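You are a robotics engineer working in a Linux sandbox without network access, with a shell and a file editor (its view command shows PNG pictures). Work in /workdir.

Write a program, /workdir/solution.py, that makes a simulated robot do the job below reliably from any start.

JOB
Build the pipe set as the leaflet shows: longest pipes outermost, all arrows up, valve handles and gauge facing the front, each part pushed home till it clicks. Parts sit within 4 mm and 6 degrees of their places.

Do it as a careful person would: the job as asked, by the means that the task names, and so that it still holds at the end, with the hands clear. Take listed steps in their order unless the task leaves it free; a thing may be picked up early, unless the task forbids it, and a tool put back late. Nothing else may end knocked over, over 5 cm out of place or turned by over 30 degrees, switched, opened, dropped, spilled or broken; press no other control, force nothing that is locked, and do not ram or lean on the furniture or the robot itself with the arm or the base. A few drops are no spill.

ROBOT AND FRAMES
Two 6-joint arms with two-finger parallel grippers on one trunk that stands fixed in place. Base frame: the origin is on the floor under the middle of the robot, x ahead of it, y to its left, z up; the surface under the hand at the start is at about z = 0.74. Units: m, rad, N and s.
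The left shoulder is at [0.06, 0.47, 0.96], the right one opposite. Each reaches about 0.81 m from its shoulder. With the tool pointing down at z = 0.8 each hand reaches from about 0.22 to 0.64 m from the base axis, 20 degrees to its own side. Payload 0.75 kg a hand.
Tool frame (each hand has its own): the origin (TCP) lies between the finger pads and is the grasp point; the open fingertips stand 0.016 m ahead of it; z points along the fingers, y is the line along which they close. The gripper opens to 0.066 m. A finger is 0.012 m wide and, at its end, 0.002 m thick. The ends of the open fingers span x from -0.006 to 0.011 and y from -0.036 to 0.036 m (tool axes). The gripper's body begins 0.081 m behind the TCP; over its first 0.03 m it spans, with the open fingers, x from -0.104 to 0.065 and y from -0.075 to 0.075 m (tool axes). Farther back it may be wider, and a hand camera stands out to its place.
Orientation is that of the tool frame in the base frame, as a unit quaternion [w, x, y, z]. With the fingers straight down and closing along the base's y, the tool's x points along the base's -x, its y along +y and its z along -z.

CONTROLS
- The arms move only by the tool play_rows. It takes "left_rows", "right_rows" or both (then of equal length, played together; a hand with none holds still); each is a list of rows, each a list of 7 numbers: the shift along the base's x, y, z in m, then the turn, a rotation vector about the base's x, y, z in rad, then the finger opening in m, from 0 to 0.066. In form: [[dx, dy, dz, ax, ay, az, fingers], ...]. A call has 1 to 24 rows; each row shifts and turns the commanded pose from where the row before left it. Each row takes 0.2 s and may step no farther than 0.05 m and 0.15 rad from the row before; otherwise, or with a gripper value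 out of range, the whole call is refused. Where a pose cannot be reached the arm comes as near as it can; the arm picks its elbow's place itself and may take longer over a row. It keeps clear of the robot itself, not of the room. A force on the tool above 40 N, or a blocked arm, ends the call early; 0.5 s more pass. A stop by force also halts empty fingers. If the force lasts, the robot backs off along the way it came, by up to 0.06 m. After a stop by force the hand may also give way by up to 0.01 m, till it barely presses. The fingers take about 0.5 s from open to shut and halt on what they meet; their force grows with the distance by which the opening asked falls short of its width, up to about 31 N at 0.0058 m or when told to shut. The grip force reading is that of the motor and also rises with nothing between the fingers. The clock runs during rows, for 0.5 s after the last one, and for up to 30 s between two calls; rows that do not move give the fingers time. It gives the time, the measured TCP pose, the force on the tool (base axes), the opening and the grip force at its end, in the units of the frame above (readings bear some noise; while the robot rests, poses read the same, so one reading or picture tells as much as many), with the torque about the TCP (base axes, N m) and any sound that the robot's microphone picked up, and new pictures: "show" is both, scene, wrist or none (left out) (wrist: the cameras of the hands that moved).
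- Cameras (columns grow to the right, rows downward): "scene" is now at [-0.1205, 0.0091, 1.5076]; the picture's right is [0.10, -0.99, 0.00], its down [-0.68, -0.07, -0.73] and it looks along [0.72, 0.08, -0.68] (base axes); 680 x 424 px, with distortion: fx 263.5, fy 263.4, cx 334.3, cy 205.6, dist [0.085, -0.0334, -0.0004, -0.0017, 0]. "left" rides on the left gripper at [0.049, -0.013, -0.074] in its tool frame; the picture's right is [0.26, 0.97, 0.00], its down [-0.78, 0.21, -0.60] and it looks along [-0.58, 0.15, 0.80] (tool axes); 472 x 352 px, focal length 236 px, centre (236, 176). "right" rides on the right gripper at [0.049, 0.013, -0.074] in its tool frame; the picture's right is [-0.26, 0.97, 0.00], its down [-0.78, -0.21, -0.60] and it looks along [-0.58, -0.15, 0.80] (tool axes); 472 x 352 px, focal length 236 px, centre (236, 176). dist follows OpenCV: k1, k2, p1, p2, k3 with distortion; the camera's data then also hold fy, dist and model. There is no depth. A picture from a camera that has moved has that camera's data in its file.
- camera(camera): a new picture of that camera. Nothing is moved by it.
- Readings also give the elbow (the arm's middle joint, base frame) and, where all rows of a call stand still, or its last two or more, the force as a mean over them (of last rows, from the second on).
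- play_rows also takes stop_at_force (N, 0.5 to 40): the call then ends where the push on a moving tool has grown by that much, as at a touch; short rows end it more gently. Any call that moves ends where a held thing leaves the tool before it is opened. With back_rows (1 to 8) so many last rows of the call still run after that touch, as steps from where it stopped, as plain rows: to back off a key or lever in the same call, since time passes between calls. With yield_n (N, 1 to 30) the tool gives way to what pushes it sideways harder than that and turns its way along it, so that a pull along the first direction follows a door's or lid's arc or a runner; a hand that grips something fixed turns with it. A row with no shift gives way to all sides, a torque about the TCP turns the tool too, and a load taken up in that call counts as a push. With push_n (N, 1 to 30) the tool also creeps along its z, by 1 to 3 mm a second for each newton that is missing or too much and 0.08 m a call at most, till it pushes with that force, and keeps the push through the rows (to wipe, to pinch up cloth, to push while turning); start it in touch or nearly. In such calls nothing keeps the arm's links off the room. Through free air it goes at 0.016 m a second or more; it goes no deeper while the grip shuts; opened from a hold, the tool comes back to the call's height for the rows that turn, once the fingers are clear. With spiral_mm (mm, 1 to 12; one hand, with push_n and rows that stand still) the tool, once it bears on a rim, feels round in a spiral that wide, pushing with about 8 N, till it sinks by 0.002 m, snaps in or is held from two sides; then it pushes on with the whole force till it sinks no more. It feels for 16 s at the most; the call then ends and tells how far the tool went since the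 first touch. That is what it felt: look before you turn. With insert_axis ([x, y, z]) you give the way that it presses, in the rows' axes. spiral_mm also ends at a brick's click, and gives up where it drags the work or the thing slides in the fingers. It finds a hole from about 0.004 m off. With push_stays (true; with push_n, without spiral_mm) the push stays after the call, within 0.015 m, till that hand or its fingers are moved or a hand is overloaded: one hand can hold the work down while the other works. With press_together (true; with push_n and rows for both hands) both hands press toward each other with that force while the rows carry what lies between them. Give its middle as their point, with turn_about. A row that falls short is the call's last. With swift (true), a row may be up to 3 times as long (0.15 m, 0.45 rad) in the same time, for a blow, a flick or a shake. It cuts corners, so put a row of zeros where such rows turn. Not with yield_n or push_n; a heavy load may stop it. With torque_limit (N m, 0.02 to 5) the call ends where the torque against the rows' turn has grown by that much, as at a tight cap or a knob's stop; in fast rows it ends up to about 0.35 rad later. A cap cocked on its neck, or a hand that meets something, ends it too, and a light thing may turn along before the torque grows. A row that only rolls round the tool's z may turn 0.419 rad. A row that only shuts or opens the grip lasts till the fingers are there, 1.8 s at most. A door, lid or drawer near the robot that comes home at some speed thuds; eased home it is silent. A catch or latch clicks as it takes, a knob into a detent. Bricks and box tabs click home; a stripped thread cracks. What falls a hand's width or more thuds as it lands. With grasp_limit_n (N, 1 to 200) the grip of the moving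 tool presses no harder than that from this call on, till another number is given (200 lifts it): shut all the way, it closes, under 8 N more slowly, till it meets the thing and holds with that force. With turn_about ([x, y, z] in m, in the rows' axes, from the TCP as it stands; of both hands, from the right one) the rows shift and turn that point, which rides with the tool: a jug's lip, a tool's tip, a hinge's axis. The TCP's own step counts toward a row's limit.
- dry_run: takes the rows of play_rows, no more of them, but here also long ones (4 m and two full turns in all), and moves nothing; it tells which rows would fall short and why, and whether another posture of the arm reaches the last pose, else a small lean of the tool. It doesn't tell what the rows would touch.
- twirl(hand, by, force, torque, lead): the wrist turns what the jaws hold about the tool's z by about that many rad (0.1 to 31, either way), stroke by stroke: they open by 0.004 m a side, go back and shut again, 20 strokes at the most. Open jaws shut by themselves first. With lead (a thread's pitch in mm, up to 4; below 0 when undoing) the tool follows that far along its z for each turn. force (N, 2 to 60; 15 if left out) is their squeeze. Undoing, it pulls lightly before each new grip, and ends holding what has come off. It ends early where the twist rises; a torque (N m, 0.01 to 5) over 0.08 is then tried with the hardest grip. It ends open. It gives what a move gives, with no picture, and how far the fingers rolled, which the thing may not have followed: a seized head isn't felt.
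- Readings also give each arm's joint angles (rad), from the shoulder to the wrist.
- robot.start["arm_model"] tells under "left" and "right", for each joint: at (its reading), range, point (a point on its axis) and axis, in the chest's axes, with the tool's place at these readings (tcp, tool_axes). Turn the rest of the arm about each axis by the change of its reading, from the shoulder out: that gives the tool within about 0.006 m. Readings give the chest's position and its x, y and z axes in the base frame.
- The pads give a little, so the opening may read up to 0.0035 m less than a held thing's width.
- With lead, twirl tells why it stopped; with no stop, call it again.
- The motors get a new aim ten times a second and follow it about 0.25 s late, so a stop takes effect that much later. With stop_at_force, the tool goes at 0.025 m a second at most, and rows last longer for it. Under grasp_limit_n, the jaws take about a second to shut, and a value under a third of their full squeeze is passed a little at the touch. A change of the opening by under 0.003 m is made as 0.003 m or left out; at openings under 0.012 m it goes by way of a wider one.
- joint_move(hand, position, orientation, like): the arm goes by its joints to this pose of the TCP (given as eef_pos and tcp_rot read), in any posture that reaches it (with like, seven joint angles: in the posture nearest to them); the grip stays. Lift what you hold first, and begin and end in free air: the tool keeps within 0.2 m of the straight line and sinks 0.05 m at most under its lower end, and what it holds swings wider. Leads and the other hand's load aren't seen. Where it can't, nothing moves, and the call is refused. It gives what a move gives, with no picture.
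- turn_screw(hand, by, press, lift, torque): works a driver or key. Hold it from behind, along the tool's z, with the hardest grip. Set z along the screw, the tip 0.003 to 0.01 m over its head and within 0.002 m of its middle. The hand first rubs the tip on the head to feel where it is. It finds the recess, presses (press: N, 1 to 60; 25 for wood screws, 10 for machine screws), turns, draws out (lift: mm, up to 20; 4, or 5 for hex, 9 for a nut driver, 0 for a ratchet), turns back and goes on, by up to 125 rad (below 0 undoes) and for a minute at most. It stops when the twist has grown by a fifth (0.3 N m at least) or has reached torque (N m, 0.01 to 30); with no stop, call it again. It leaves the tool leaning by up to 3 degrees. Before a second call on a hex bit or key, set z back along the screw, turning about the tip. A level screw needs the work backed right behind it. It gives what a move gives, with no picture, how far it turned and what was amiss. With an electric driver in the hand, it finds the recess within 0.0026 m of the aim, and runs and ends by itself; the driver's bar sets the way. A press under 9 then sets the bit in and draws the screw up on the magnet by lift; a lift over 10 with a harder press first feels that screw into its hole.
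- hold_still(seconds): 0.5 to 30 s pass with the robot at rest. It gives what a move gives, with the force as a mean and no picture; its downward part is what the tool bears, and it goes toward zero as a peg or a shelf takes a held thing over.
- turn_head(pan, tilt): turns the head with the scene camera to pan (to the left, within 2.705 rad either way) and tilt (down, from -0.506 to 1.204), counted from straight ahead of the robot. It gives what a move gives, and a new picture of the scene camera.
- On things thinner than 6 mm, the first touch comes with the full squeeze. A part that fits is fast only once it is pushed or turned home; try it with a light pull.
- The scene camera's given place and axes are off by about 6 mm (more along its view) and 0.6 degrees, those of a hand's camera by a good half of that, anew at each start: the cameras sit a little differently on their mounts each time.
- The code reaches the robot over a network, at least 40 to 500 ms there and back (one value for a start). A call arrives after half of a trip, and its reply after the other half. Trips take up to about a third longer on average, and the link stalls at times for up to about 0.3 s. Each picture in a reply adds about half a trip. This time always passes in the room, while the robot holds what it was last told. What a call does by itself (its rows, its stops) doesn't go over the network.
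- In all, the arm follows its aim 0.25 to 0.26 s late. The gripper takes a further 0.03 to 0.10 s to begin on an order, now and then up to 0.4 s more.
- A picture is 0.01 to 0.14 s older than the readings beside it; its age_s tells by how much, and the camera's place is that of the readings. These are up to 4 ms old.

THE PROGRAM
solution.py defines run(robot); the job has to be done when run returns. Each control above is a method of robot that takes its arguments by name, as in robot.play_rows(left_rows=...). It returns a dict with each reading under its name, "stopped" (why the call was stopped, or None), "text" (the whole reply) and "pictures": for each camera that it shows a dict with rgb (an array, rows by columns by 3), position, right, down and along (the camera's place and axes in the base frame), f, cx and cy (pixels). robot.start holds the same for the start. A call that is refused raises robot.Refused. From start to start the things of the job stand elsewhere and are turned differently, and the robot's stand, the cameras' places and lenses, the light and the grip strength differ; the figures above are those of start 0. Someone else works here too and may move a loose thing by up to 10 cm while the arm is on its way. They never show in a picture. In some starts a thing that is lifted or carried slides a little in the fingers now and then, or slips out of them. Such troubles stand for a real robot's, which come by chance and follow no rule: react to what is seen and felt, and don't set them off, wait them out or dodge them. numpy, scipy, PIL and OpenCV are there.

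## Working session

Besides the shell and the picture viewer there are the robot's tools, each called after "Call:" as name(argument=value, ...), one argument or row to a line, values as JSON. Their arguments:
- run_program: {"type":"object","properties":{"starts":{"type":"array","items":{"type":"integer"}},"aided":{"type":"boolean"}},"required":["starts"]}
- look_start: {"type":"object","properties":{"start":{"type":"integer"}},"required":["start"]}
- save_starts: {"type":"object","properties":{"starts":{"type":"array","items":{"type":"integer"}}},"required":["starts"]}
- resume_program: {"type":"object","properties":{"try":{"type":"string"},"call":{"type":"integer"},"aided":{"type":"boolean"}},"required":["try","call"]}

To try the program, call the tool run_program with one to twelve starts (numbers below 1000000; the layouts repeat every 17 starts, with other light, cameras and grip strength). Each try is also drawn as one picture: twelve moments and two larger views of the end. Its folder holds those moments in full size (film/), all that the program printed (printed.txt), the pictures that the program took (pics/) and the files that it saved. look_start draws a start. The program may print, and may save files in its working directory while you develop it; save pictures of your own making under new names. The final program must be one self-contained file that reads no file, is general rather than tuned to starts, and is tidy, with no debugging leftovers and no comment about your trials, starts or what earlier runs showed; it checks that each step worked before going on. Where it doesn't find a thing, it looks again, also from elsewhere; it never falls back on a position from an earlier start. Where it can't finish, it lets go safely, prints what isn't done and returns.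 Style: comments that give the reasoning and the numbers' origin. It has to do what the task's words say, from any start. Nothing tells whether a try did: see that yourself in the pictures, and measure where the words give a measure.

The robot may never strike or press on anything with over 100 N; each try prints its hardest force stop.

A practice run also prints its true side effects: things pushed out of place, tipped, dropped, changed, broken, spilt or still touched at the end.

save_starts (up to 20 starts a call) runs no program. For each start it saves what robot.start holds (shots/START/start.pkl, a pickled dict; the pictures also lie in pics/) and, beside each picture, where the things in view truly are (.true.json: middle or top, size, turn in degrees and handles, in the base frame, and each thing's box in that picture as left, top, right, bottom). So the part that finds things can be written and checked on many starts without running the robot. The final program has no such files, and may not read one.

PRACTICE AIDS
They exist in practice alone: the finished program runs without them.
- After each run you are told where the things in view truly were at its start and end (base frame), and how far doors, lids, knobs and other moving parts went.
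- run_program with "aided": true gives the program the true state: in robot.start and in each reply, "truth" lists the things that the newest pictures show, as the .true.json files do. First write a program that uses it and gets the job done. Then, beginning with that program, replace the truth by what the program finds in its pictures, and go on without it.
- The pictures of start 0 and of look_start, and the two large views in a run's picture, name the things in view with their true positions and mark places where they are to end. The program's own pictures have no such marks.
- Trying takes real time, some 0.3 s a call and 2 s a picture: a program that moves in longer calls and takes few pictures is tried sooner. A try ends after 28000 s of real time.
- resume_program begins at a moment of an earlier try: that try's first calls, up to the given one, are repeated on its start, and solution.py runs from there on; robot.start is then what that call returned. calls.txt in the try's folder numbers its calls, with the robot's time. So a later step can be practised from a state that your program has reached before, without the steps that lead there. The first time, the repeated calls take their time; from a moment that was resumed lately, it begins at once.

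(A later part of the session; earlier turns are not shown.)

```bash
cd /workdir; ls; ls dev runs; cat dev/lib.py; cat dev/ctl.py; cat solution.py
```

```text
dev
pics
runs
shots
solution.py
start0
v
dev:
__pycache__
boxpose.py
cal_0.npy
cal_7.npy
cal_8.npy
calib.py
calk_0.npy
calk_7.npy
calk_8.npy
chk.py
ctl.py
kinfit.py
lib.py
o2.py
ortho.py
sfm.py
sfm0.pkl
sfm2.out
sfm2.py
sheet.py
vis.py

runs:
002_start1
003_start0
004_start0
005_start0
005_start2
006_start0
006_start7
006_start8
007_start0
008_start0
import numpy as np, pickle, os, time
from scipy.spatial.transform import Rotation as Rot
def q2R(q): return Rot.from_quat([q[1],q[2],q[3],q[0]]).as_matrix()
def rv(v): return Rot.from_rotvec(v).as_matrix()
def lg(R): return Rot.from_matrix(R).as_rotvec()
def Rx(d): return rv([np.radians(d),0,0])
def Ry(d): return rv([0,np.radians(d),0])
def Rz(d): return rv([0,0,np.radians(d)])
DOWN=np.array([[-1,0,0],[0,1,0],[0,0,-1.]])
SH={'left':np.array([.06,.47,.96]),'right':np.array([.06,-.47,.96])}
CAMP={'left':np.array([0.049,-0.013,-0.074]),'right':np.array([0.049,0.013,-0.074])}
def tool(az,pitch): return Rz(az)@Ry(-pitch)@DOWN
def azim(h,p): return np.degrees(np.arctan2(p[1]-SH[h][1],p[0]-SH[h][0]))
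class Bot:
    def __init__(s,robot):
        s.robot=robot; s.r=robot.start; s.log=[('start',{},robot.start)]
        s.cmd={h:[s.pos(h),s.rot(h)] for h in SH}; s.w={h:0.066 for h in SH}
    def pos(s,h): return np.array(s.r[h+'_eef_pos'])
    def rot(s,h): return q2R(s.r[h+'_tcp_rot'])
    def call(s,name,**k):
        r=getattr(s.robot,name)(**k); s.log.append((name,k,r))
        if 'left_eef_pos' in r: s.r=r
        return r
    def rel(s,h,d,a=(0,0,0),w=None,v=0.03,still=1,**k):
        if w is not None: s.w[h]=w
        d=np.array(d,float);a=np.array(a,float)
        n=int(max(np.linalg.norm(d)/v,np.linalg.norm(a)/0.12))+1
        rows=[list(d/n)+list(a/n)+[s.w[h]]]*n+[[0]*6+[s.w[h]]]*still
        while len(rows)>24:
            s.call('play_rows',**{h+'_rows':rows[:20]}); rows=rows[20:]
        r=s.call('play_rows',**{h+'_rows':rows},**k)
        s.cmd[h]=[s.cmd[h][0]+d,rv(a)@s.cmd[h][1]]
        return r
    def go(s,h,p,R,**k):
        return s.rel(h,np.array(p)-s.pos(h),lg(R@s.rot(h).T),**k)
    def save(s,n='log.pkl'): pickle.dump(s.log,open(n,'wb'))

SG={'left':-1,'right':1}
def ax(i,a):
    v=np.zeros(3);v[i]=a;return rv(v)
FLIP=np.array([[0,0,1.],[0,1,0],[-1,0,0]])
def frames(h,q):
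    s=SG[h]
    R1=ax(2,s*q[0]);R2=R1@ax(1,q[1]);p2=SH[h]
    p3=p2+R2@[.06,0,.3];R3=R2@ax(1,q[2]-np.pi/2)
    R4=R3@ax(0,s*q[3]);p5=p3+R3@[.3,0,0]
    R5=R4@ax(1,q[4]);R6=R5@ax(0,s*q[5])
    axes=[s*R1[:,2],R2[:,1],R3[:,1],s*R4[:,0],R5[:,1],s*R6[:,0]]
    return [p2,p2,p3,p5,p5,p5],axes,p5+R6[:,0]*0.1997,R6@FLIP
def fk(h,q): return frames(h,q)[2:]
def jac(h,q):
    P,A,p,R=frames(h,q)
    return np.array([np.r_[np.cross(a,p-o),a] for a,o in zip(A,P)]).T
def joints(r,h): return np.delete(np.array(r[h+'_joint angles']),2)
LO=np.array([-3.05,-1.815,0.035,-3.05,-1.83,-3.05]);HI=np.array([3.05,1.22,3.10,3.05,2.199,3.05])
def ik(h,p,R,flip=False):
    s=SG[h]; R6=R@FLIP.T
    w=np.array(p)-R6[:,0]*0.1997-SH[h]
    az=np.arctan2(w[1],w[0]); r=np.hypot(w[0],w[1]); d=np.hypot(r,w[2]); a=np.hypot(.06,.3); b=.3
    if d>a+b-1e-4: return None
    A=np.arccos((a*a+d*d-b*b)/(2*a*d)); B=np.arccos((a*a+b*b-d*d)/(2*a*b))
    up=np.arctan2(r,w[2])-A
    q1=up-np.arctan2(.06,.3); q2=up+np.pi-B-q1
    M=(ax(2,az)@ax(1,q1+q2-np.pi/2)).T@R6
    q4=np.arccos(np.clip(M[0,0],-1,1)); q3=np.arctan2(M[1,0],-M[2,0]); q5=np.arctan2(M[0,1],M[0,2])
    if flip: q4=-q4;q3=(q3+2*np.pi)%(2*np.pi)-np.pi;q5=(q5+2*np.pi)%(2*np.pi)-np.pi
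    return np.array([s*az,q1,q2,s*q3,q4,s*q5])

def best_ik(h,p,R,near):
    c=[q for q in (ik(h,p,R),ik(h,p,R,True)) if q is not None and (q>LO).all() and (q<HI).all()]
    return min(c,key=lambda q:np.abs(q-near).sum()) if c else None
def jrows(h,q0,q1,w,v=0.04,a=0.13):
    n=1
    while True:
        P=[fk(h,q0+(q1-q0)*k/n) for k in range(n+1)]
        rows=[list(b[0]-c[0])+list(lg(b[1]@c[1].T))+[w] for c,b in zip(P,P[1:])]
        if all(np.linalg.norm(r[:3])<v and np.linalg.norm(r[3:6])<a for r in rows) and np.abs(q1-q0).max()/n<0.2: return rows
        n+=1
def jgo(s,h,p,R,still=1,w=None,**k):
    if w is not None: s.w[h]=w
    q0=joints(s.r,h);q1=best_ik(h,p,R,q0)
    if q1 is None: print('no ik',h,p); return None
    rows=jrows(h,q0,q1,s.w[h])+[[0]*6+[s.w[h]]]*still
    while len(rows)>24:
        s.call('play_rows',**{h+'_rows':rows[:20]}); rows=rows[20:]
    r=s.call('play_rows',**{h+'_rows':rows},**k)
    e=joints(r,h)-q1
    if np.abs(e).max()>0.1: print('OFF',len(s.log)-1,np.round(q0,2),np.round(q1,2),np.round(e,2),notes(r))
    return r
Bot.jgo=jgo
def notes(r): return [l for l in r['text'].split('\n') if not l.startswith(('left_','right_','chest','head','time','left joints','right joints'))]
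def viewpose(h,tgt,dist,pitch,daz=0,px=(0,-0.25),roll=0):
    tgt=np.array(tgt); R=tool(azim(h,tgt)+daz,pitch)@Rz(roll)
    sg=1 if h=='left' else -1
    al=np.array([-.58,.15*sg,.8]); dn=np.array([-.78,.21*sg,-.6]); rt=np.array([.26*sg,.97,0])
    d=al+px[1]*dn+px[0]*rt; d/=np.linalg.norm(d)
    return tgt-R@(d*dist+CAMP[h]),R
from lib import *
np.set_printoptions(precision=1,suppress=True,linewidth=200)
PLAY=np.array([6,12,9,3.5,3.5,7])*1e-3
def fine_q(r,h):
    q=joints(r,h);p,R=fk(h,q);W=np.r_[[1e4]*3,[1e3]*3]
    e=np.r_[r[h+'_eef_pos']-p,lg(q2R(r[h+'_tcp_rot'])@R.T)]
    return q+np.linalg.lstsq(np.r_[jac(h,q)*W[:,None],np.eye(6)/5e-4],np.r_[e*W,np.zeros(6)],rcond=None)[0]
class Arm:
    def __init__(s,b,h,dq):
        s.b=b;s.h=h;s.dq=dq;s.qc=s.q.copy();s.s=np.zeros(6);s.w=b.r[h+'_gripper_width']
    @property
    def q(s): return fine_q(s.b.r,s.h)
    def pose(s): return fk(s.h,s.q+s.dq)
    @property
    def F(s): return np.array(s.b.r.get(s.h+'_mean force',s.b.r[s.h+'_ft_force']))
    def solve(s,p,R):
        q=ik(s.h,p,R)
        assert q is not None and q[4]>.25 and (q>LO).all() and (q<HI).all(),(p,R,q)
        return q-s.dq
    def send(s,Q,still=1,w=None,v=.04,**k):
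        if w is not None: s.w=w
        rows=[];a=s.qc
        for c in Q: rows+=jrows(s.h,a,c,s.w,v);a=c
        rows+=[[0]*6+[s.w]]*still;q0=s.q
        while len(rows)>24: s.b.call('play_rows',**{s.h+'_rows':rows[:20]}); rows=rows[20:]
        r=s.b.call('play_rows',**{s.h+'_rows':rows},**k)
        d=s.q-q0
        s.s=np.clip(s.s+(a-s.qc-d)/PLAY,-1,1);s.s=np.where(abs(d)>.004,np.sign(d),s.s);s.qc=a
        n=notes(r)
        if n or r['stopped']: print('   NOTE',len(s.b.log)-1,n,r['stopped'])
        return r
    def follow(s,path,**k):
        Q=[];q=s.q;st=s.s.copy();qc=s.qc.copy()
        for t in path:
            d=t-q;new=np.where(abs(d)>.0007,np.sign(d),st);qc=qc+d+PLAY*(new-st);Q.append(qc);q=t;st=new
        return s.send(Q,**k)
    def goto(s,p,R,fix=0,**k):
        t=s.solve(p,R);r=s.follow([t],**(k if not fix else {}))
        for i in range(fix):
            print('      err',(s.pose()[0]-p)*1000,np.degrees(lg(s.pose()[1]@R.T)),(s.q-t)*1000)
            r=s.follow([t],**(k if i==fix-1 else {}))
        print('   at',len(s.b.log)-1,np.array(p)*1000,'err',(s.pose()[0]-p)*1000,np.degrees(lg(s.pose()[1]@R.T)),(s.q-t)*1000,'F',s.F)
        return r
    def line(s,p,R,step=.01,**k):
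        p0,R0=s.pose();n=int(np.linalg.norm(p-p0)/step)+1;a=lg(R@R0.T)
        r=s.follow([s.solve(p0+(p-p0)*i/n,rv(a*i/n)@R0) for i in range(1,n+1)],**k)
        print('   ln',len(s.b.log)-1,np.array(p)*1000,'err',(s.pose()[0]-p)*1000,np.degrees(lg(s.pose()[1]@R.T)),'F',s.F)
        return r
    def grip(s,w,n=3,**k):
        r=s.send([],still=n,w=w,**k);print('   grip',r[s.h+'_gripper_width'],r[s.h+'_gripper_force']);return r
def truth(r,name):
    return [t for t in r['truth'] if t['name']==name]
def tt(r,*names):
    for n in names:
        for t in truth(r,n): print('      T',n,np.array(t['centre'])*1000,t['yaw'],t['tilt'])
def sock(t,x,z=.075): return np.array([*t['centre'][:2],.74])+Rz(t['yaw'])@[x,.005,z]
import sys; sys.path.insert(0,'/workdir/dev')
from ctl import *
OFF=np.array([6.5,-1.9,0])*1e-3
def run(robot):
    b=Bot(robot);x=np.load('/workdir/dev/cal_0.npy').reshape(2,-1)
    L=Arm(b,'left',x[0,:6]);Rr=Arm(b,'right',x[1,:6]);Z=np.array([0,0,1.])
    try:
        B=truth(b.r,'riser board')[0];nm='red taped copper pipe';t=truth(b.r,nm)[0]
        p=np.array(t['centre'])+OFF+Z*.028;R=tool(-45,35)
        L.w=.04
        L.goto(p+Z*.08,R,fix=1)
        L.line(p-R[:,2]*.04,R,show='wrist');L.goto(p-R[:,2]*.04,R)
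        L.line(p,R);L.goto(p,R,show='wrist');L.grip(0,show='both');tt(b.r,nm)
        L.line(p+Z*.10,R,show='both');tt(b.r,nm)
        R=tool(-30,35);s=sock(B,-.045)+OFF;top=s+Z*(.047+.028+.008)
        L.goto(top+Z*.03,R);L.line(top,R);L.goto(top,R,fix=2,show='both');tt(b.r,nm);print('socket',(s-OFF)*1000)
        e=(s-OFF-truth(b.r,nm)[0]['centre'])*[1,1,0];top=top+e
        L.goto(top,R,fix=1,show='both');tt(b.r,nm)
        for k in range(1,16):
            L.follow([L.solve(top-Z*.004*k,R)],still=2) if k<4 else L.send([L.qc+L.solve(top-Z*.004*k,R)-L.solve(top-Z*.004*(k-1),R)],still=2)
            pp,RR=L.pose();print(k,(pp-top)*1000,np.degrees(lg(RR@R.T)),L.F,(L.qc-L.q)*1000,b.r['left_torque'])
            if L.F[2]>32: break
        b.call('camera',camera='scene');tt(b.log[-1][2],nm,'riser board')
        b.call('camera',camera='left')
    finally: b.save()
```

View /workdir/start0/pics/000_scene.png

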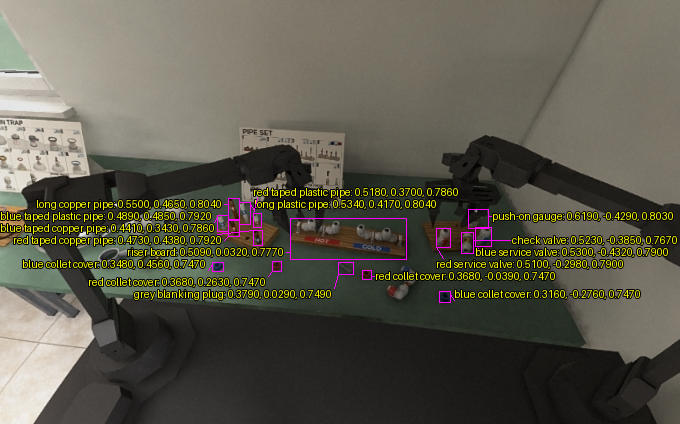

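View /workdir/v/leaflet.png

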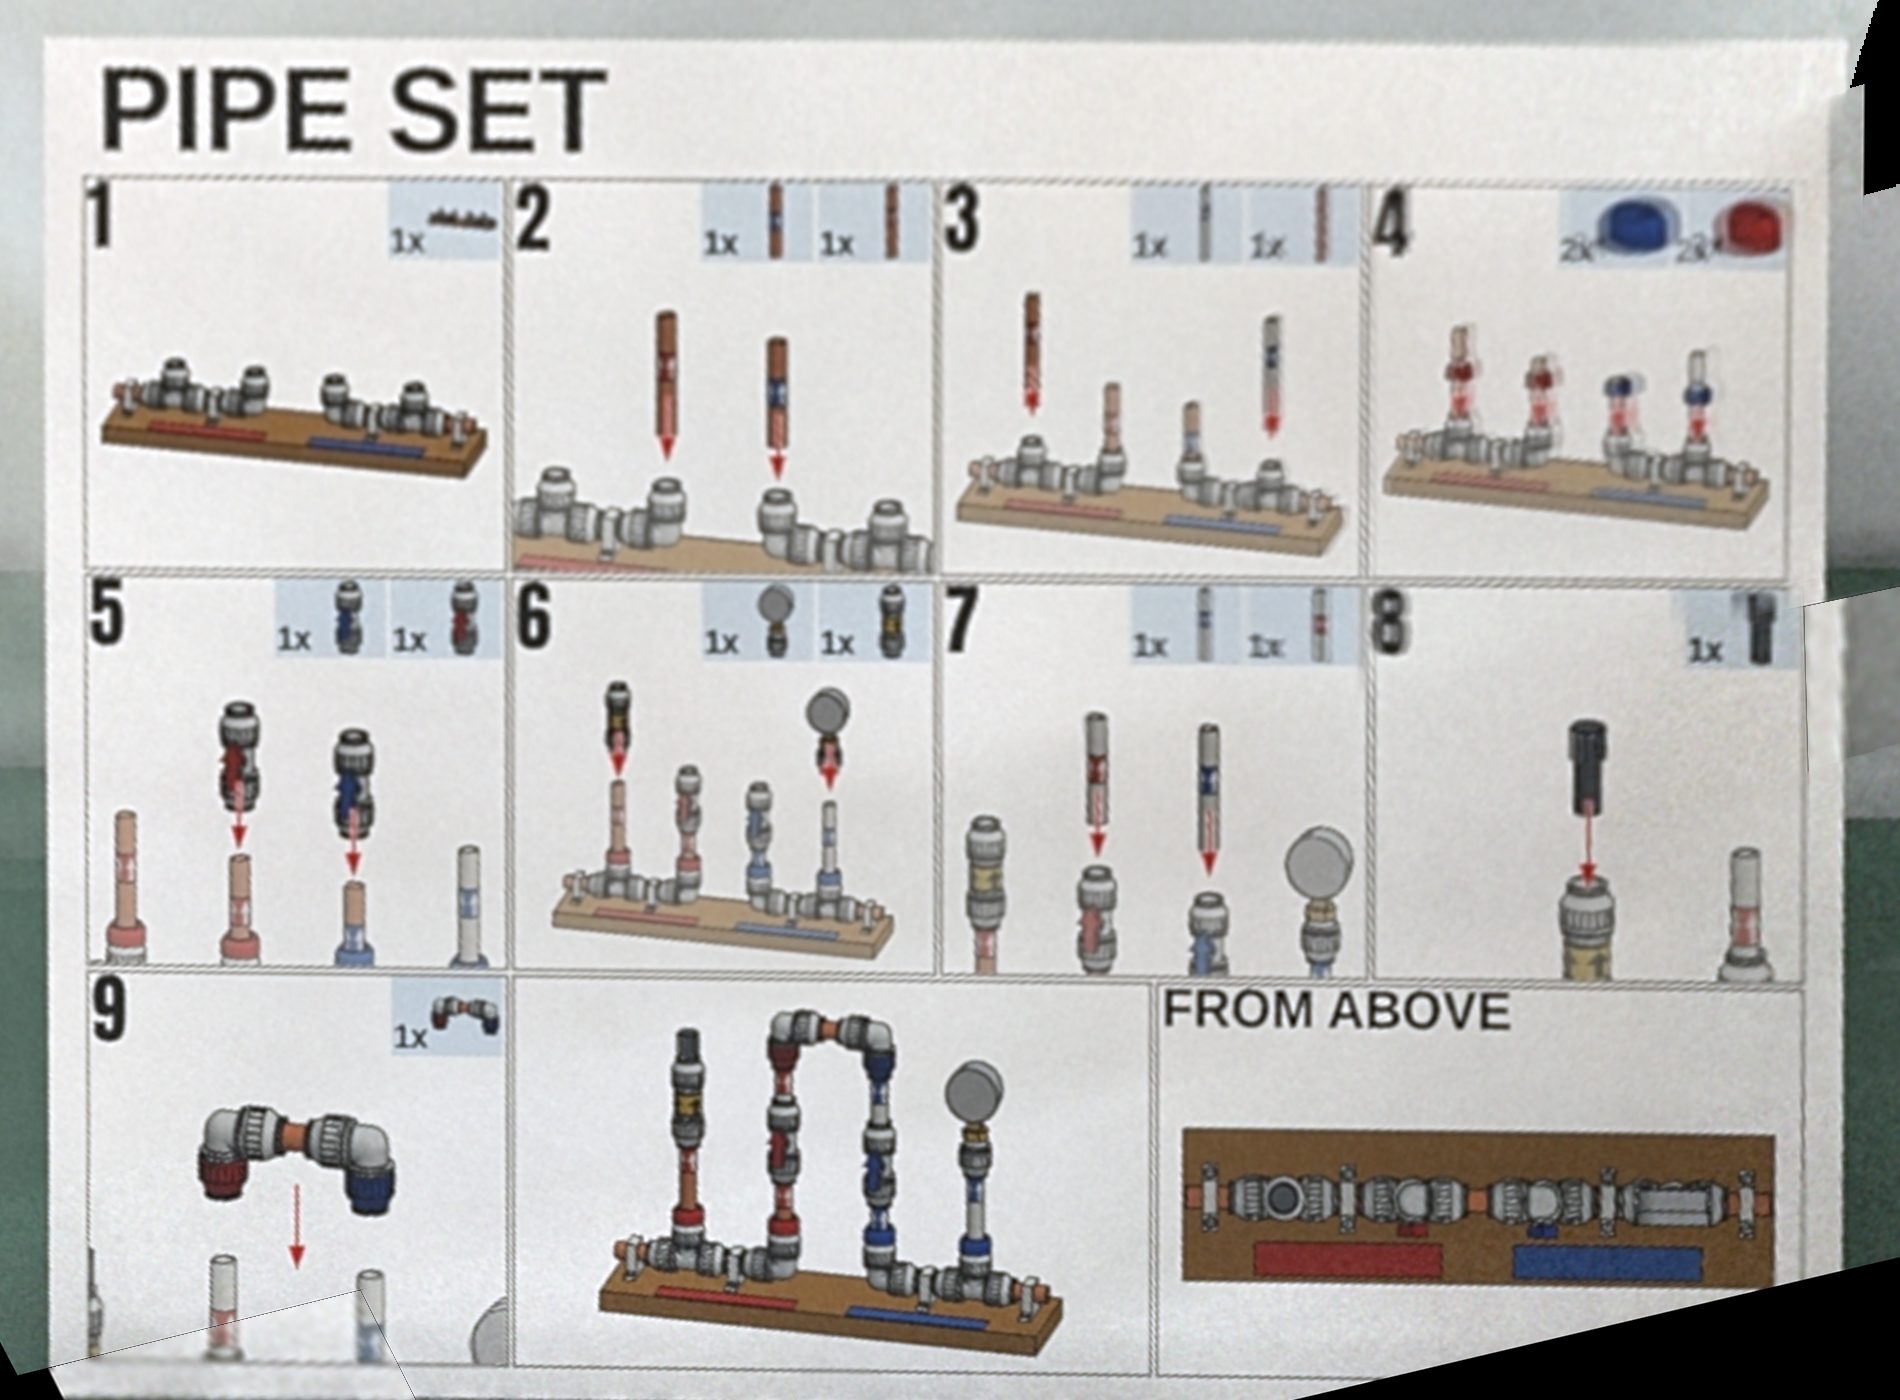

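```bash
cd /workdir; cat dev/sheet.py dev/calib.py dev/vis.py dev/ortho.py dev/o2.py; ls runs/004_start0/pics | head -80; ls v
```

```text
import pickle,sys,cv2,numpy as np
def sheet(ims,out,cols=4,scale=1,labels=None):
    ims=[cv2.resize(np.ascontiguousarray(i),None,fx=scale,fy=scale,interpolation=cv2.INTER_CUBIC) if scale!=1 else np.ascontiguousarray(i).copy() for i in ims]
    h=max(i.shape[0] for i in ims);w=max(i.shape[1] for i in ims)
    rows=(len(ims)+cols-1)//cols
    W=np.zeros((rows*h,cols*w,3),np.uint8)
    for j,i in enumerate(ims):
        if labels: cv2.putText(i,str(labels[j]),(3,14),0,0.5,(255,255,0),1)
        W[j//cols*h:j//cols*h+i.shape[0],j%cols*w:j%cols*w+i.shape[1]]=i
    cv2.imwrite(out,W[...,::-1])
if __name__=='__main__':
    L=pickle.load(open(sys.argv[1]+'/log.pkl','rb'))
    idx=[int(x) for x in sys.argv[2].split(',')]
    cols=int(sys.argv[3]) if len(sys.argv)>3 else 4
    sc=float(sys.argv[4]) if len(sys.argv)>4 else 1
    ims=[];lab=[]
    for i in idx:
        for c,p in L[i][2].get('pictures',{}).items():
            ims.append(p['rgb'] if c=='scene' else p['rgb'][::-1,::-1]);lab.append(f'{i} {c}')
    sheet(ims,'/workdir/v/a.png',cols,sc,lab)
import sys; sys.path.insert(0,'/workdir/dev')
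from lib import *
from sfm import views
import cv2
np.set_printoptions(precision=2,suppress=True,linewidth=200)
def features(V):
    sift=cv2.SIFT_create(contrastThreshold=0.02,enable_precise_upscale=True)
    for h in SH:
        W=[v for v in V if v['h']==h]
        mx=np.percentile([cv2.GaussianBlur(v['im'],(0,0),1).max(2) for v in W],85,axis=0)
        mask=cv2.erode((mx>100).astype(np.uint8),np.ones((7,7)))
        for v in W:
            k,d=sift.detectAndCompute(cv2.cvtColor(v['im'],cv2.COLOR_RGB2GRAY),mask)
            u=(np.array([x.pt for x in k])+.5-v['c'])/v['f'];v['u']=np.c_[u,np.ones(len(u))]; v['d']=np.sqrt(d/d.sum(1,keepdims=True))
def match(V):
    M=[]
    for a,A in enumerate(V):
        for b,B in enumerate(V[:a]):
            S=A['d']@B['d'].T; j=S.argmax(1); s=np.partition(S,-2,1)[:,-2:]; d=np.sqrt(2-2*s.clip(0,1))
            ok=(d[:,1]<.8*d[:,0])&(S.argmax(0)[j]==np.arange(len(j)))
            ia=np.where(ok)[0];ib=j[ok]
            if len(ia)<12: continue
            E,m=cv2.findEssentialMat(A['u'][ia,:2],B['u'][ib,:2],np.eye(3),cv2.RANSAC,.99,1/236,300)
            if m is None or m.sum()<max(12,.3*len(ia)): continue
            M+=[np.r_[a,b,A['u'][x],B['u'][y]] for x,y in zip(ia[m[:,0]>0],ib[m[:,0]>0])]
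    return np.array(M)
SIG=np.r_[np.radians([2,1,1,5,2,2]),[.004,.002,.004],[.005]*3]
def prep(V):
    for v in V:
        h=v['h'];v['q']=joints(v['r'],h)
        Rt=fk(h,v['q'])[1];pt=np.array(v['r'][h+'_eef_pos'])
        J=jac(h,v['q']);W=np.r_[[1/1e-4]*3,[1/1e-3]*3]
        e=np.r_[pt-fk(h,v['q'])[0],lg(q2R(v['r'][h+'_tcp_rot'])@Rt.T)]
        v['q']=v['q']+np.linalg.lstsq(np.r_[J*W[:,None],np.eye(6)/5e-4],np.r_[e*W,np.zeros(6)],rcond=None)[0]
        pt,Rt=fk(h,v['q'])
        v['pc']=Rt.T@(v['p0']-pt);v['Rc']=Rt.T@v['R0']
def campose(v,x):
    y=x.reshape(2,-1)[int(v['h']=='right')]
    p,R=fk(v['h'],v['q']+y[:6])
    return p+R@(v['pc']+y[6:9]),R@rv(y[9:12])@v['Rc']
def calibrate(V,M):
    sig=np.tile(SIG,2);a=M[:,0].astype(int);b=M[:,1].astype(int)
    def res(z):
        P=[campose(v,z*sig) for v in V];p=np.array([x[0] for x in P]);R=np.array([x[1] for x in P])
        da=np.einsum('nij,nj->ni',R[a],M[:,2:5]);db=np.einsum('nij,nj->ni',R[b],M[:,5:8]);t=p[b]-p[a]
        ga=np.einsum('nij,ni->nj',R[a],np.cross(db,t))[:,:2];gb=np.einsum('nij,ni->nj',R[b],np.cross(t,da))[:,:2]
        return 236*(t*np.cross(da,db)).sum(1)/np.sqrt((ga**2).sum(1)+(gb**2).sum(1))
    z=np.zeros(len(sig))
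    _,inv,cnt=np.unique(a*1000+b,return_inverse=True,return_counts=True)
    wn=1/np.sqrt(.3**2+.3**2*cnt[inv]/6)
    for sc in (20,10,5,3,2,1,.7,.7,.7,.7):
        f=res(z);J=np.array([(res(z+1e-4*e)-f)/1e-4 for e in np.eye(len(z))]).T
        w=wn/np.sqrt(1+(f/sc)**2)/max(1,sc/2)
        H=(J*w[:,None]**2).T@J+np.eye(len(z))
        z-=np.linalg.solve(H,J.T@(f*w*w)+z)
    return z*sig,np.sqrt(np.diag(np.linalg.inv(H)))*sig,f
def show(x):
    for y in x.reshape(2,-1): print('   dq',np.degrees(y[:6]),'mount',y[6:9]*1000,np.degrees(y[9:12]))
if __name__=='__main__':
  for run in sys.argv[1:]:
    V=views(run)[2:];prep(V);features(V);M=match(V)
    x,s,f=calibrate(V,M);print(run,len(M),np.median(abs(f)));show(x);show(s)
    np.save(f'/workdir/dev/cal_{run.split("start")[1]}.npy',x)
    for k in range(3):
        keep=np.arange(len(V))%4==k
        Mk=M[keep[M[:,0].astype(int)]&keep[M[:,1].astype(int)]]
        y,s,f=calibrate(V,Mk)
        d=np.array([np.r_[(campose(v,y)[0]-campose(v,x)[0])*1000,np.degrees(lg(campose(v,y)[1]@campose(v,x)[1].T))] for v in V])
        print(' subset',len(Mk),'L',d[:30].mean(0),d[:30].std(0),'R',d[30:].mean(0),d[30:].std(0))
import numpy as np, cv2
from scipy.spatial.transform import Rotation
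MM=1e-3
X,Y,Z=np.eye(3)
def unit(v): return v/np.linalg.norm(v,axis=-1,keepdims=True)
def rot(v): return cv2.Rodrigues(np.asarray(v,float))[0]
def rotvec(R): return Rotation.from_matrix(R).as_rotvec()
def pose(p=(0,0,0),R=np.eye(3)):
    T=np.eye(4);T[:3,:3]=R;T[:3,3]=p;return T
def inv(T): return pose(-T[:3,:3].T@T[:3,3],T[:3,:3].T)
def apply(T,P): return np.asarray(P)@T[:3,:3].T+T[:3,3]
def along(a):
    a=unit(np.array(a,float));x=unit(np.cross(Y if abs(a[1])<.9 else Z,a))
    return np.column_stack([x,np.cross(a,x),a])
TABLE,WOOD,WHITE,COPPER,RED,BLUE,YELLOW,GREY,BORE,ROBOT,OTHER=range(11)

class Lathe:
    def __init__(s,at,axis,rows):
        s.T=pose(np.array(at)*MM,along(axis)); rows=np.array(rows,float)
        s.z0,s.z1,s.r0,s.r1=rows[:,:4].T*MM; s.mat=rows[:,4].astype(int)
        s.k=(s.r1-s.r0)/(s.z1-s.z0)
        lo,hi=s.z0.min(),s.z1.max()
        s.centre=apply(s.T,Z*(lo+hi)/2); s.radius=np.hypot((hi-lo)/2,max(s.r0.max(),s.r1.max()))
    def cast(s,o,D):
        o=(o-s.T[:3,3])@s.T[:3,:3];D=D@s.T[:3,:3]
        dz=D[:,2:]+1e-12;r=s.r0+s.k*(o[2]-s.z0)
        rr=(D[:,:2]**2).sum(1)[:,None];od=(D[:,:2]@o[:2])[:,None];oo=o[:2]@o[:2]
        a=rr-(s.k*dz)**2;b=od-r*s.k*dz;disc=b*b-a*(oo-r*r)
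        t=(-b-np.sqrt(np.maximum(disc,0)))/(a+1e-15);z=o[2]+t*dz
        t=np.where((disc>0)&(z>=s.z0)&(z<=s.z1)&(t>0),t,np.inf)
        tc=(np.where(dz>0,s.z0,s.z1)-o[2])/dz
        cap=(oo+2*tc*od+tc*tc*rr<np.where(dz>0,s.r0,s.r1)**2)&(tc>0)
        t=np.where(cap,tc,t);j=t.argmin(1)
        return t[np.arange(len(t)),j],s.mat[j]
    def edges(s,eye,step):
        o=(eye-s.T[:3,3])@s.T[:3,:3];P=[];Tn=[]
        for z,r in {(round(z,5),round(r,5)) for z,r in zip(np.r_[s.z0,s.z1],np.r_[s.r0,s.r1])}:
            n=int(2*np.pi*r/step)+1;a=(np.arange(n)+z*313%1)*2*np.pi/n;c,sn=np.cos(a),np.sin(a)
            P.append(np.column_stack([r*c,r*sn,0*a+z]));Tn.append(np.column_stack([-sn,c,0*a]))
        d=np.hypot(o[0],o[1])+1e-9;az=np.arctan2(o[1],o[0])
        for z0,z1,r0,k in zip(s.z0,s.z1,s.r0,s.k):
            c=(r0+k*(o[2]-z0))/d;n=int((z1-z0)/step+.5)
            if abs(c)<1 and n:
                h=(np.arange(n)[:,None]+.5)/n*(z1-z0)
                for a in (az+np.arccos(c),az-np.arccos(c)):
                    e=np.array([np.cos(a),np.sin(a),0]);P.append(e*r0+Z*z0+h*(e*k+Z));Tn.append(np.tile(unit(e*k+Z),(n,1)))
        return apply(s.T,np.concatenate(P)),np.concatenate(Tn)@s.T[:3,:3].T
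class Prism:
    def __init__(s,outline,lo,hi,mat,R=np.eye(3)):
        outline=np.array(outline,float);n=len(outline)
        V=np.r_[np.c_[outline,np.full(n,lo)],np.c_[outline,np.full(n,hi)]]*MM@R.T
        k=np.arange(n);nxt=(k+1)%n
        s.lines=V[np.r_[np.c_[k,nxt],np.c_[k,nxt]+n,np.c_[k,k+n]]]
        s.centre=V.mean(0);s.radius=np.linalg.norm(V-s.centre,axis=1).max()
        N=unit(np.cross(V[nxt]-V[k],R[:,2]));N*=np.sign(((V[k]-s.centre)*N).sum(1))[:,None]
        s.N=np.r_[N,[R[:,2],-R[:,2]]];s.d=(V@s.N.T).max(0);s.mat=mat;s.V=V
    def cast(s,o,D):
        den=D@s.N.T+1e-12;t=(s.d-s.N@o)/den
        t0=np.where(den<0,t,-np.inf).max(1);t1=np.where(den>0,t,np.inf).min(1)
        return np.where((t0<t1)&(t0>0),t0,np.inf),np.full(len(D),s.mat)
    def edges(s,eye,step):
        P=[];Tn=[]
        for a,b in s.lines:
            L=np.linalg.norm(b-a);n=int(L/step+.5)
            if n: P.append(a+(np.arange(n)[:,None]+.5)/n*(b-a));Tn.append(np.tile((b-a)/L,(n,1)))
        return (np.concatenate(P),np.concatenate(Tn)) if P else (np.zeros((0,3)),)*2
def box(x,y,z,mat): return Prism([(x[0],y[0]),(x[1],y[0]),(x[1],y[1]),(x[0],y[1])],*z,mat)

def cast(eye,D,things):
    """things: list of (shape, T)"""
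    depth=np.full(len(D),np.inf);mat=np.full(len(D),OTHER);who=np.full(len(D),-1)
    for k,(shape,T) in enumerate(things):
        o=(eye-T[:3,3])@T[:3,:3];d=D@T[:3,:3]
        C=np.array([s.centre for s in shape])-o;rad=np.array([s.radius for s in shape])
        near=(C@d.T)**2>((C*C).sum(1)-rad**2)[:,None]
        for s,m in zip(shape,near):
            i=np.flatnonzero(m)
            if len(i):
                t,c=s.cast(o,d[i]);b=t<depth[i];i=i[b];depth[i]=t[b];mat[i]=c[b];who[i]=k
    return depth,mat,who
class View:
    def __init__(s,rgb,T,f=236.,c=(235.5,175.5)):
        s.rgb=rgb;s.T=T;s.f=f;s.c=np.array(c)
    @property
    def eye(s): return s.T[:3,3]
    def project(s,P):
        q=(np.asarray(P)-s.eye)@s.T[:3,:3]
        return q[...,:2]/np.maximum(q[...,2:],1e-3)*s.f+s.c,q[...,2]
    def rays(s,u):
        u=(np.asarray(u)-s.c)/s.f
        return unit(np.concatenate([u,np.ones_like(u[...,:1])],-1)@s.T[:3,:3].T)
    def inside(s,u,m=0):
        return (u[...,0]>m)&(u[...,1]>m)&(u[...,0]<s.rgb.shape[1]-1-m)&(u[...,1]<s.rgb.shape[0]-1-m)
def outline(view,shape,T,others=(),gap=3):
    dist=np.linalg.norm(apply(T,np.mean([s.centre for s in shape],0))-view.eye)
    E=[s.edges((view.eye-T[:3,3])@T[:3,:3],gap*dist/view.f) for s in shape]
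    P=apply(T,np.concatenate([e[0] for e in E]));t=np.concatenate([e[1] for e in E])@T[:3,:3].T
    u,z=view.project(P);ok=view.inside(u,3)&(z>.03);P,t,u=P[ok],t[ok],u[ok]
    n=unit(view.project(P+1e-4*t)[0]-u+1e-12)@[[0,1],[-1,0]]
    d,m,w=(a.reshape(4,-1) for a in cast(view.eye,view.rays(np.concatenate([u+k*n for k in(-.2,.2,-1.2,1.2)])),[(shape,T),*others]))
    r=np.linalg.norm(P-view.eye,axis=1);d=np.minimum(d,9)
    flip=d[1]<d[0];n[flip]*=-1
    d,m,w=(np.where(flip,a[[1,0,3,2]],a) for a in (d,m,w))
    ok=(abs(d[0]-r)<.002+r*.012)&((w[0]==0)|((w[1]==0)&(d[1]-d[0]<.002)))&((m[0]!=m[1])|(d[1]-d[0]>.006))&(m[0]==m[2])&(m[1]==m[3])
    return P[ok],u[ok],n[ok],m[0][ok],m[1][ok]
import sys; sys.path.insert(0,'/workdir/dev')
import pickle
from vis import *
from sheet import sheet
V0,Xp=pickle.load(open('/workdir/dev/sfm0.pkl','rb'))
VS=[]
for v in V0:
    w=View(v['im'],pose(v['p'],v['R']));w.n=v['n'];w.h=v['h'];w.i=v['i'];VS.append(w)
for h in('left','right'):
    W=[v for v in VS if v.h==h]
    mx=np.percentile([cv2.GaussianBlur(v.rgb,(0,0),1).max(2) for v in W],85,axis=0)
    m=cv2.erode((mx>100).astype(np.uint8),np.ones((7,7)))
    for v in W: v.mask=m
def warp(v,T,xs,ys):
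    g=np.stack(np.meshgrid(xs,ys),-1)*MM;P=apply(T,np.concatenate([g,0*g[...,:1]],-1))
    u,z=v.project(P);u=u.astype(np.float32)
    return cv2.remap(v.rgb,u[...,0],u[...,1],cv2.INTER_CUBIC),(cv2.remap(v.mask,u[...,0],u[...,1],0)>0)&(z>0),z
def fuse(views,T,xs,ys):
    A=[]
    for v in views:
        im,m,z=warp(v,T,xs,ys);A.append(np.where(m[...,None],im,np.nan).astype(np.float32))
    return np.nan_to_num(np.nanmedian(A,0)).astype(np.uint8)
def grid(im,xs,ys,step=10):
    im=im.copy();o=im.copy()
    for x in range(int(np.ceil(xs.min()/step))*step,int(xs.max())+1,step):
        j=int(np.abs(xs-x).argmin());cv2.line(o,(j,0),(j,im.shape[0]),(0,255,255),1)
        cv2.putText(im,str(x),(j-10,10),0,.33,(255,255,0),1)
    for y in range(int(np.ceil(ys.min()/step))*step,int(ys.max())+1,step):
        j=int(np.abs(ys-y).argmin());cv2.line(o,(0,j),(im.shape[1],j),(0,255,255),1)
        cv2.putText(im,str(y),(0,j+3),0,.33,(255,255,0),1)
    return cv2.addWeighted(im,.75,o,.25,0)
def yawT(p,yaw): return pose(p,rot(Z*np.radians(yaw)))
if __name__=='__main__':
    np.set_printoptions(precision=2,suppress=True,linewidth=200)
    T=yawT([.509+.008,.032-.001,.74],-94)
    Q=apply(inv(T),Xp)*1000
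    m=(abs(Q[:,0])<205)&(abs(Q[:,1]+30)<20)&(Q[:,2]<30)&(Q[:,2]>5)
    A=np.c_[Q[m,:2],np.ones(m.sum())];c=np.linalg.lstsq(A,Q[m,2],rcond=None)[0];print(m.sum(),c,np.median(Q[m,2]),np.std(Q[m,2]-A@c))
    G=[v for v in VS if v.n>60]
    xs=np.arange(-220,220,.25);ys=np.arange(60,-60,-.25);ims=[]
    for z in (np.median(Q[m,2]),np.median(Q[m,2])+57):
        ims.append(grid(fuse(G[::2],T@pose(Z*z*MM),xs,ys),xs,ys))
    sheet(ims,'/workdir/v/a.png',1)
from ortho import *
B=yawT([.509+.008,.032-.001,.74],-94)@pose(np.array([1,-1.6,2.4])*MM)
def facing(v,p,a=Z):
    x=unit(np.cross(p-v.eye,a));return pose(p,np.column_stack([x,a,np.cross(x,a)]))
def side(v,p,xr,yr,a=Z,res=.16):
    xs=np.arange(*xr,res);ys=np.arange(yr[1],yr[0],-res)
    return grid(warp(v,facing(v,p,a),xs,ys)[0],xs,ys,5)
if __name__=='__main__':
  g=lambda i:[v for v in VS if v.i==i][0]
  ims=[side(g(18),apply(B,np.array([-135,5,0])*MM),(-55,50),(10,85)),side(g(22),apply(B,np.array([-45,5,0])*MM),(-55,50),(10,85))]
  xs=np.arange(-205,-100,.16);ys=np.arange(85,10,-.16);F=B@pose(Y*.005,np.column_stack([X,Z,-Y]))
  ims.append(grid(warp(g(18),F,xs,ys)[0],xs,ys,5));xs=xs+80
  ims.append(grid(warp(g(22),F,xs,ys)[0],xs,ys,5))
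  sheet(ims,'/workdir/v/a.png',2)
000_left.json
000_left.png
000_right.json
000_right.png
000_scene.json
000_scene.png
002_left.json
002_left.png
004_left.json
004_left.png
005_left.json
005_left.png
006_left.json
006_left.png
008_left.json
008_left.png
009_left.json
009_left.png
010_left.json
010_left.png
012_left.json
012_left.png
013_left.json
013_left.png
014_left.json
014_left.png
016_left.json
016_left.png
017_left.json
017_left.png
018_left.json
018_left.png
020_left.json
020_left.png
021_left.json
021_left.png
022_left.json
022_left.png
024_left.json
024_left.png
025_left.json
025_left.png
027_left.json
027_left.png
028_left.json
028_left.png
029_left.json
029_left.png
031_left.json
031_left.png
032_right.json
032_right.png
034_right.json
034_right.png
035_right.json
035_right.png
036_right.json
036_right.png
038_right.json
038_right.png
039_right.json
039_right.png
040_right.json
040_right.png
042_right.json
042_right.png
043_right.json
043_right.png
044_right.json
044_right.png
046_right.json
046_right.png
047_right.json
047_right.png
048_right.json
048_right.png
050_right.json
050_right.png
051_right.json
051_right.png
a.png
l0.png
leaflet.png
sc0.png
sc1.png
sc2.png
```

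```bash
cd /workdir; python3 dev/sheet.py runs/004_start0 4,8,13,18,22,28,32,35,38,42,46,50 4 1
```

```text
Traceback (most recent call last):
  File "/workdir/dev/sheet.py", line 18, in <module>
    for c,p in L[i][2].get('pictures',{}).items():
               ~^^^
IndexError: list index out of range
```

View /workdir/v/a.png

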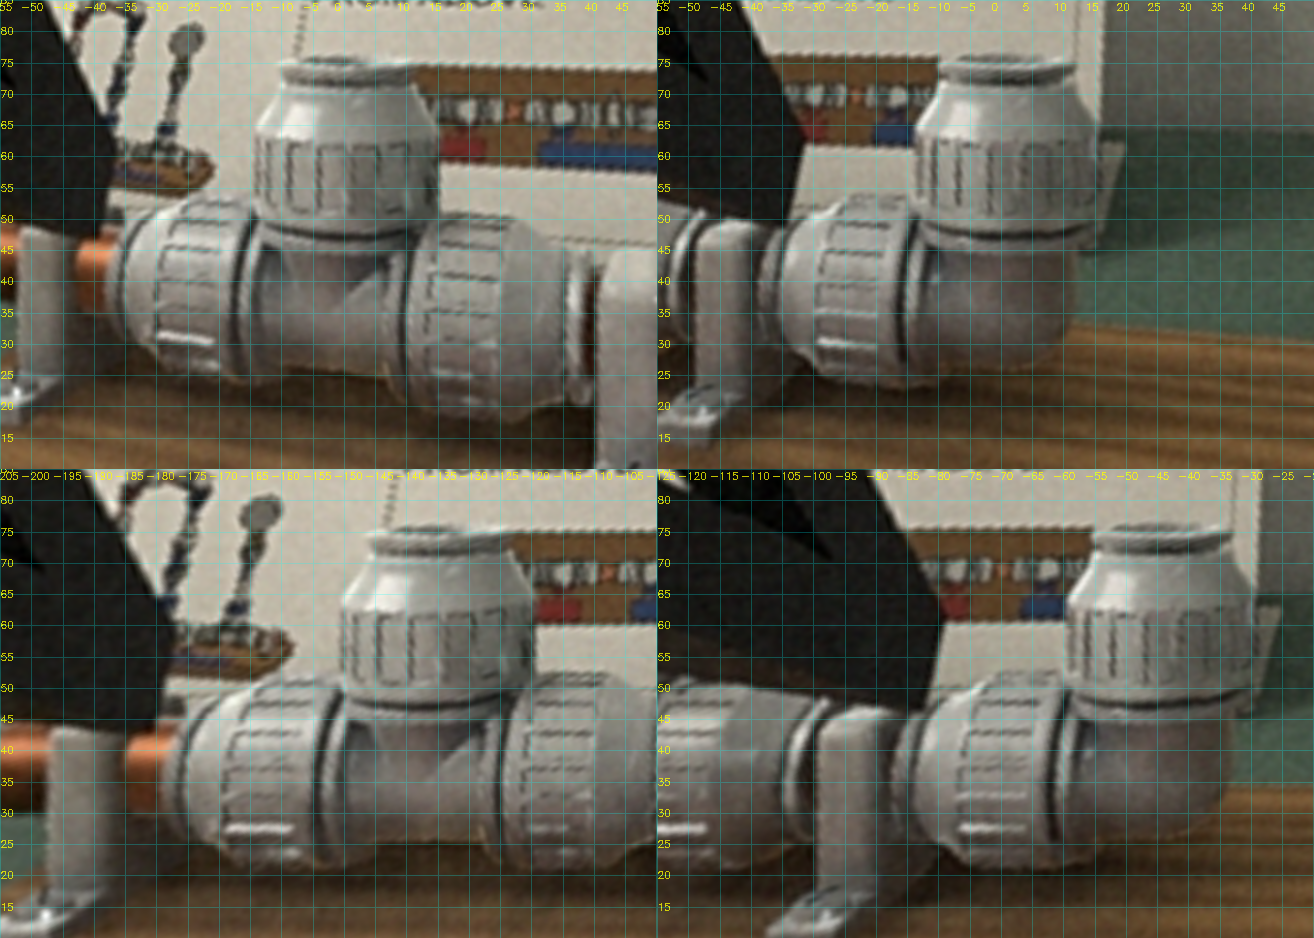

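```bash
cd /workdir; python3 -c "
import pickle
L=pickle.load(open('runs/004_start0/log.pkl','rb'))
print([(i,list(l[2].get('pictures',{}))) for i,l in enumerate(L) if l[2].get('pictures')])
"; python3 dev/sheet.py runs/004_start0 4,8,13,16,32,35,38,40,42,44,46,47 4 1
```

```text
[(0, ['scene', 'right', 'left']), (2, ['left']), (3, ['left']), (4, ['left']), (5, ['left']), (6, ['left']), (7, ['left']), (8, ['left']), (9, ['left']), (10, ['left']), (11, ['left']), (12, ['left']), (13, ['left']), (14, ['left']), (15, ['left']), (16, ['left']), (17, ['left']), (18, ['left']), (19, ['left']), (20, ['left']), (21, ['left']), (22, ['left']), (23, ['left']), (24, ['right']), (25, ['right']), (26, ['right']), (27, ['right']), (28, ['right']), (29, ['right']), (30, ['right']), (31, ['right']), (32, ['right']), (33, ['right']), (34, ['right']), (35, ['right']), (36, ['right']), (37, ['right']), (38, ['right']), (39, ['right']), (40, ['right']), (41, ['right'])]Traceback (most recent call last):
  File "/workdir/dev/sheet.py", line 18, in <module>
    for c,p in L[i][2].get('pictures',{}).items():
               ~^^^
IndexError: list index out of range
```

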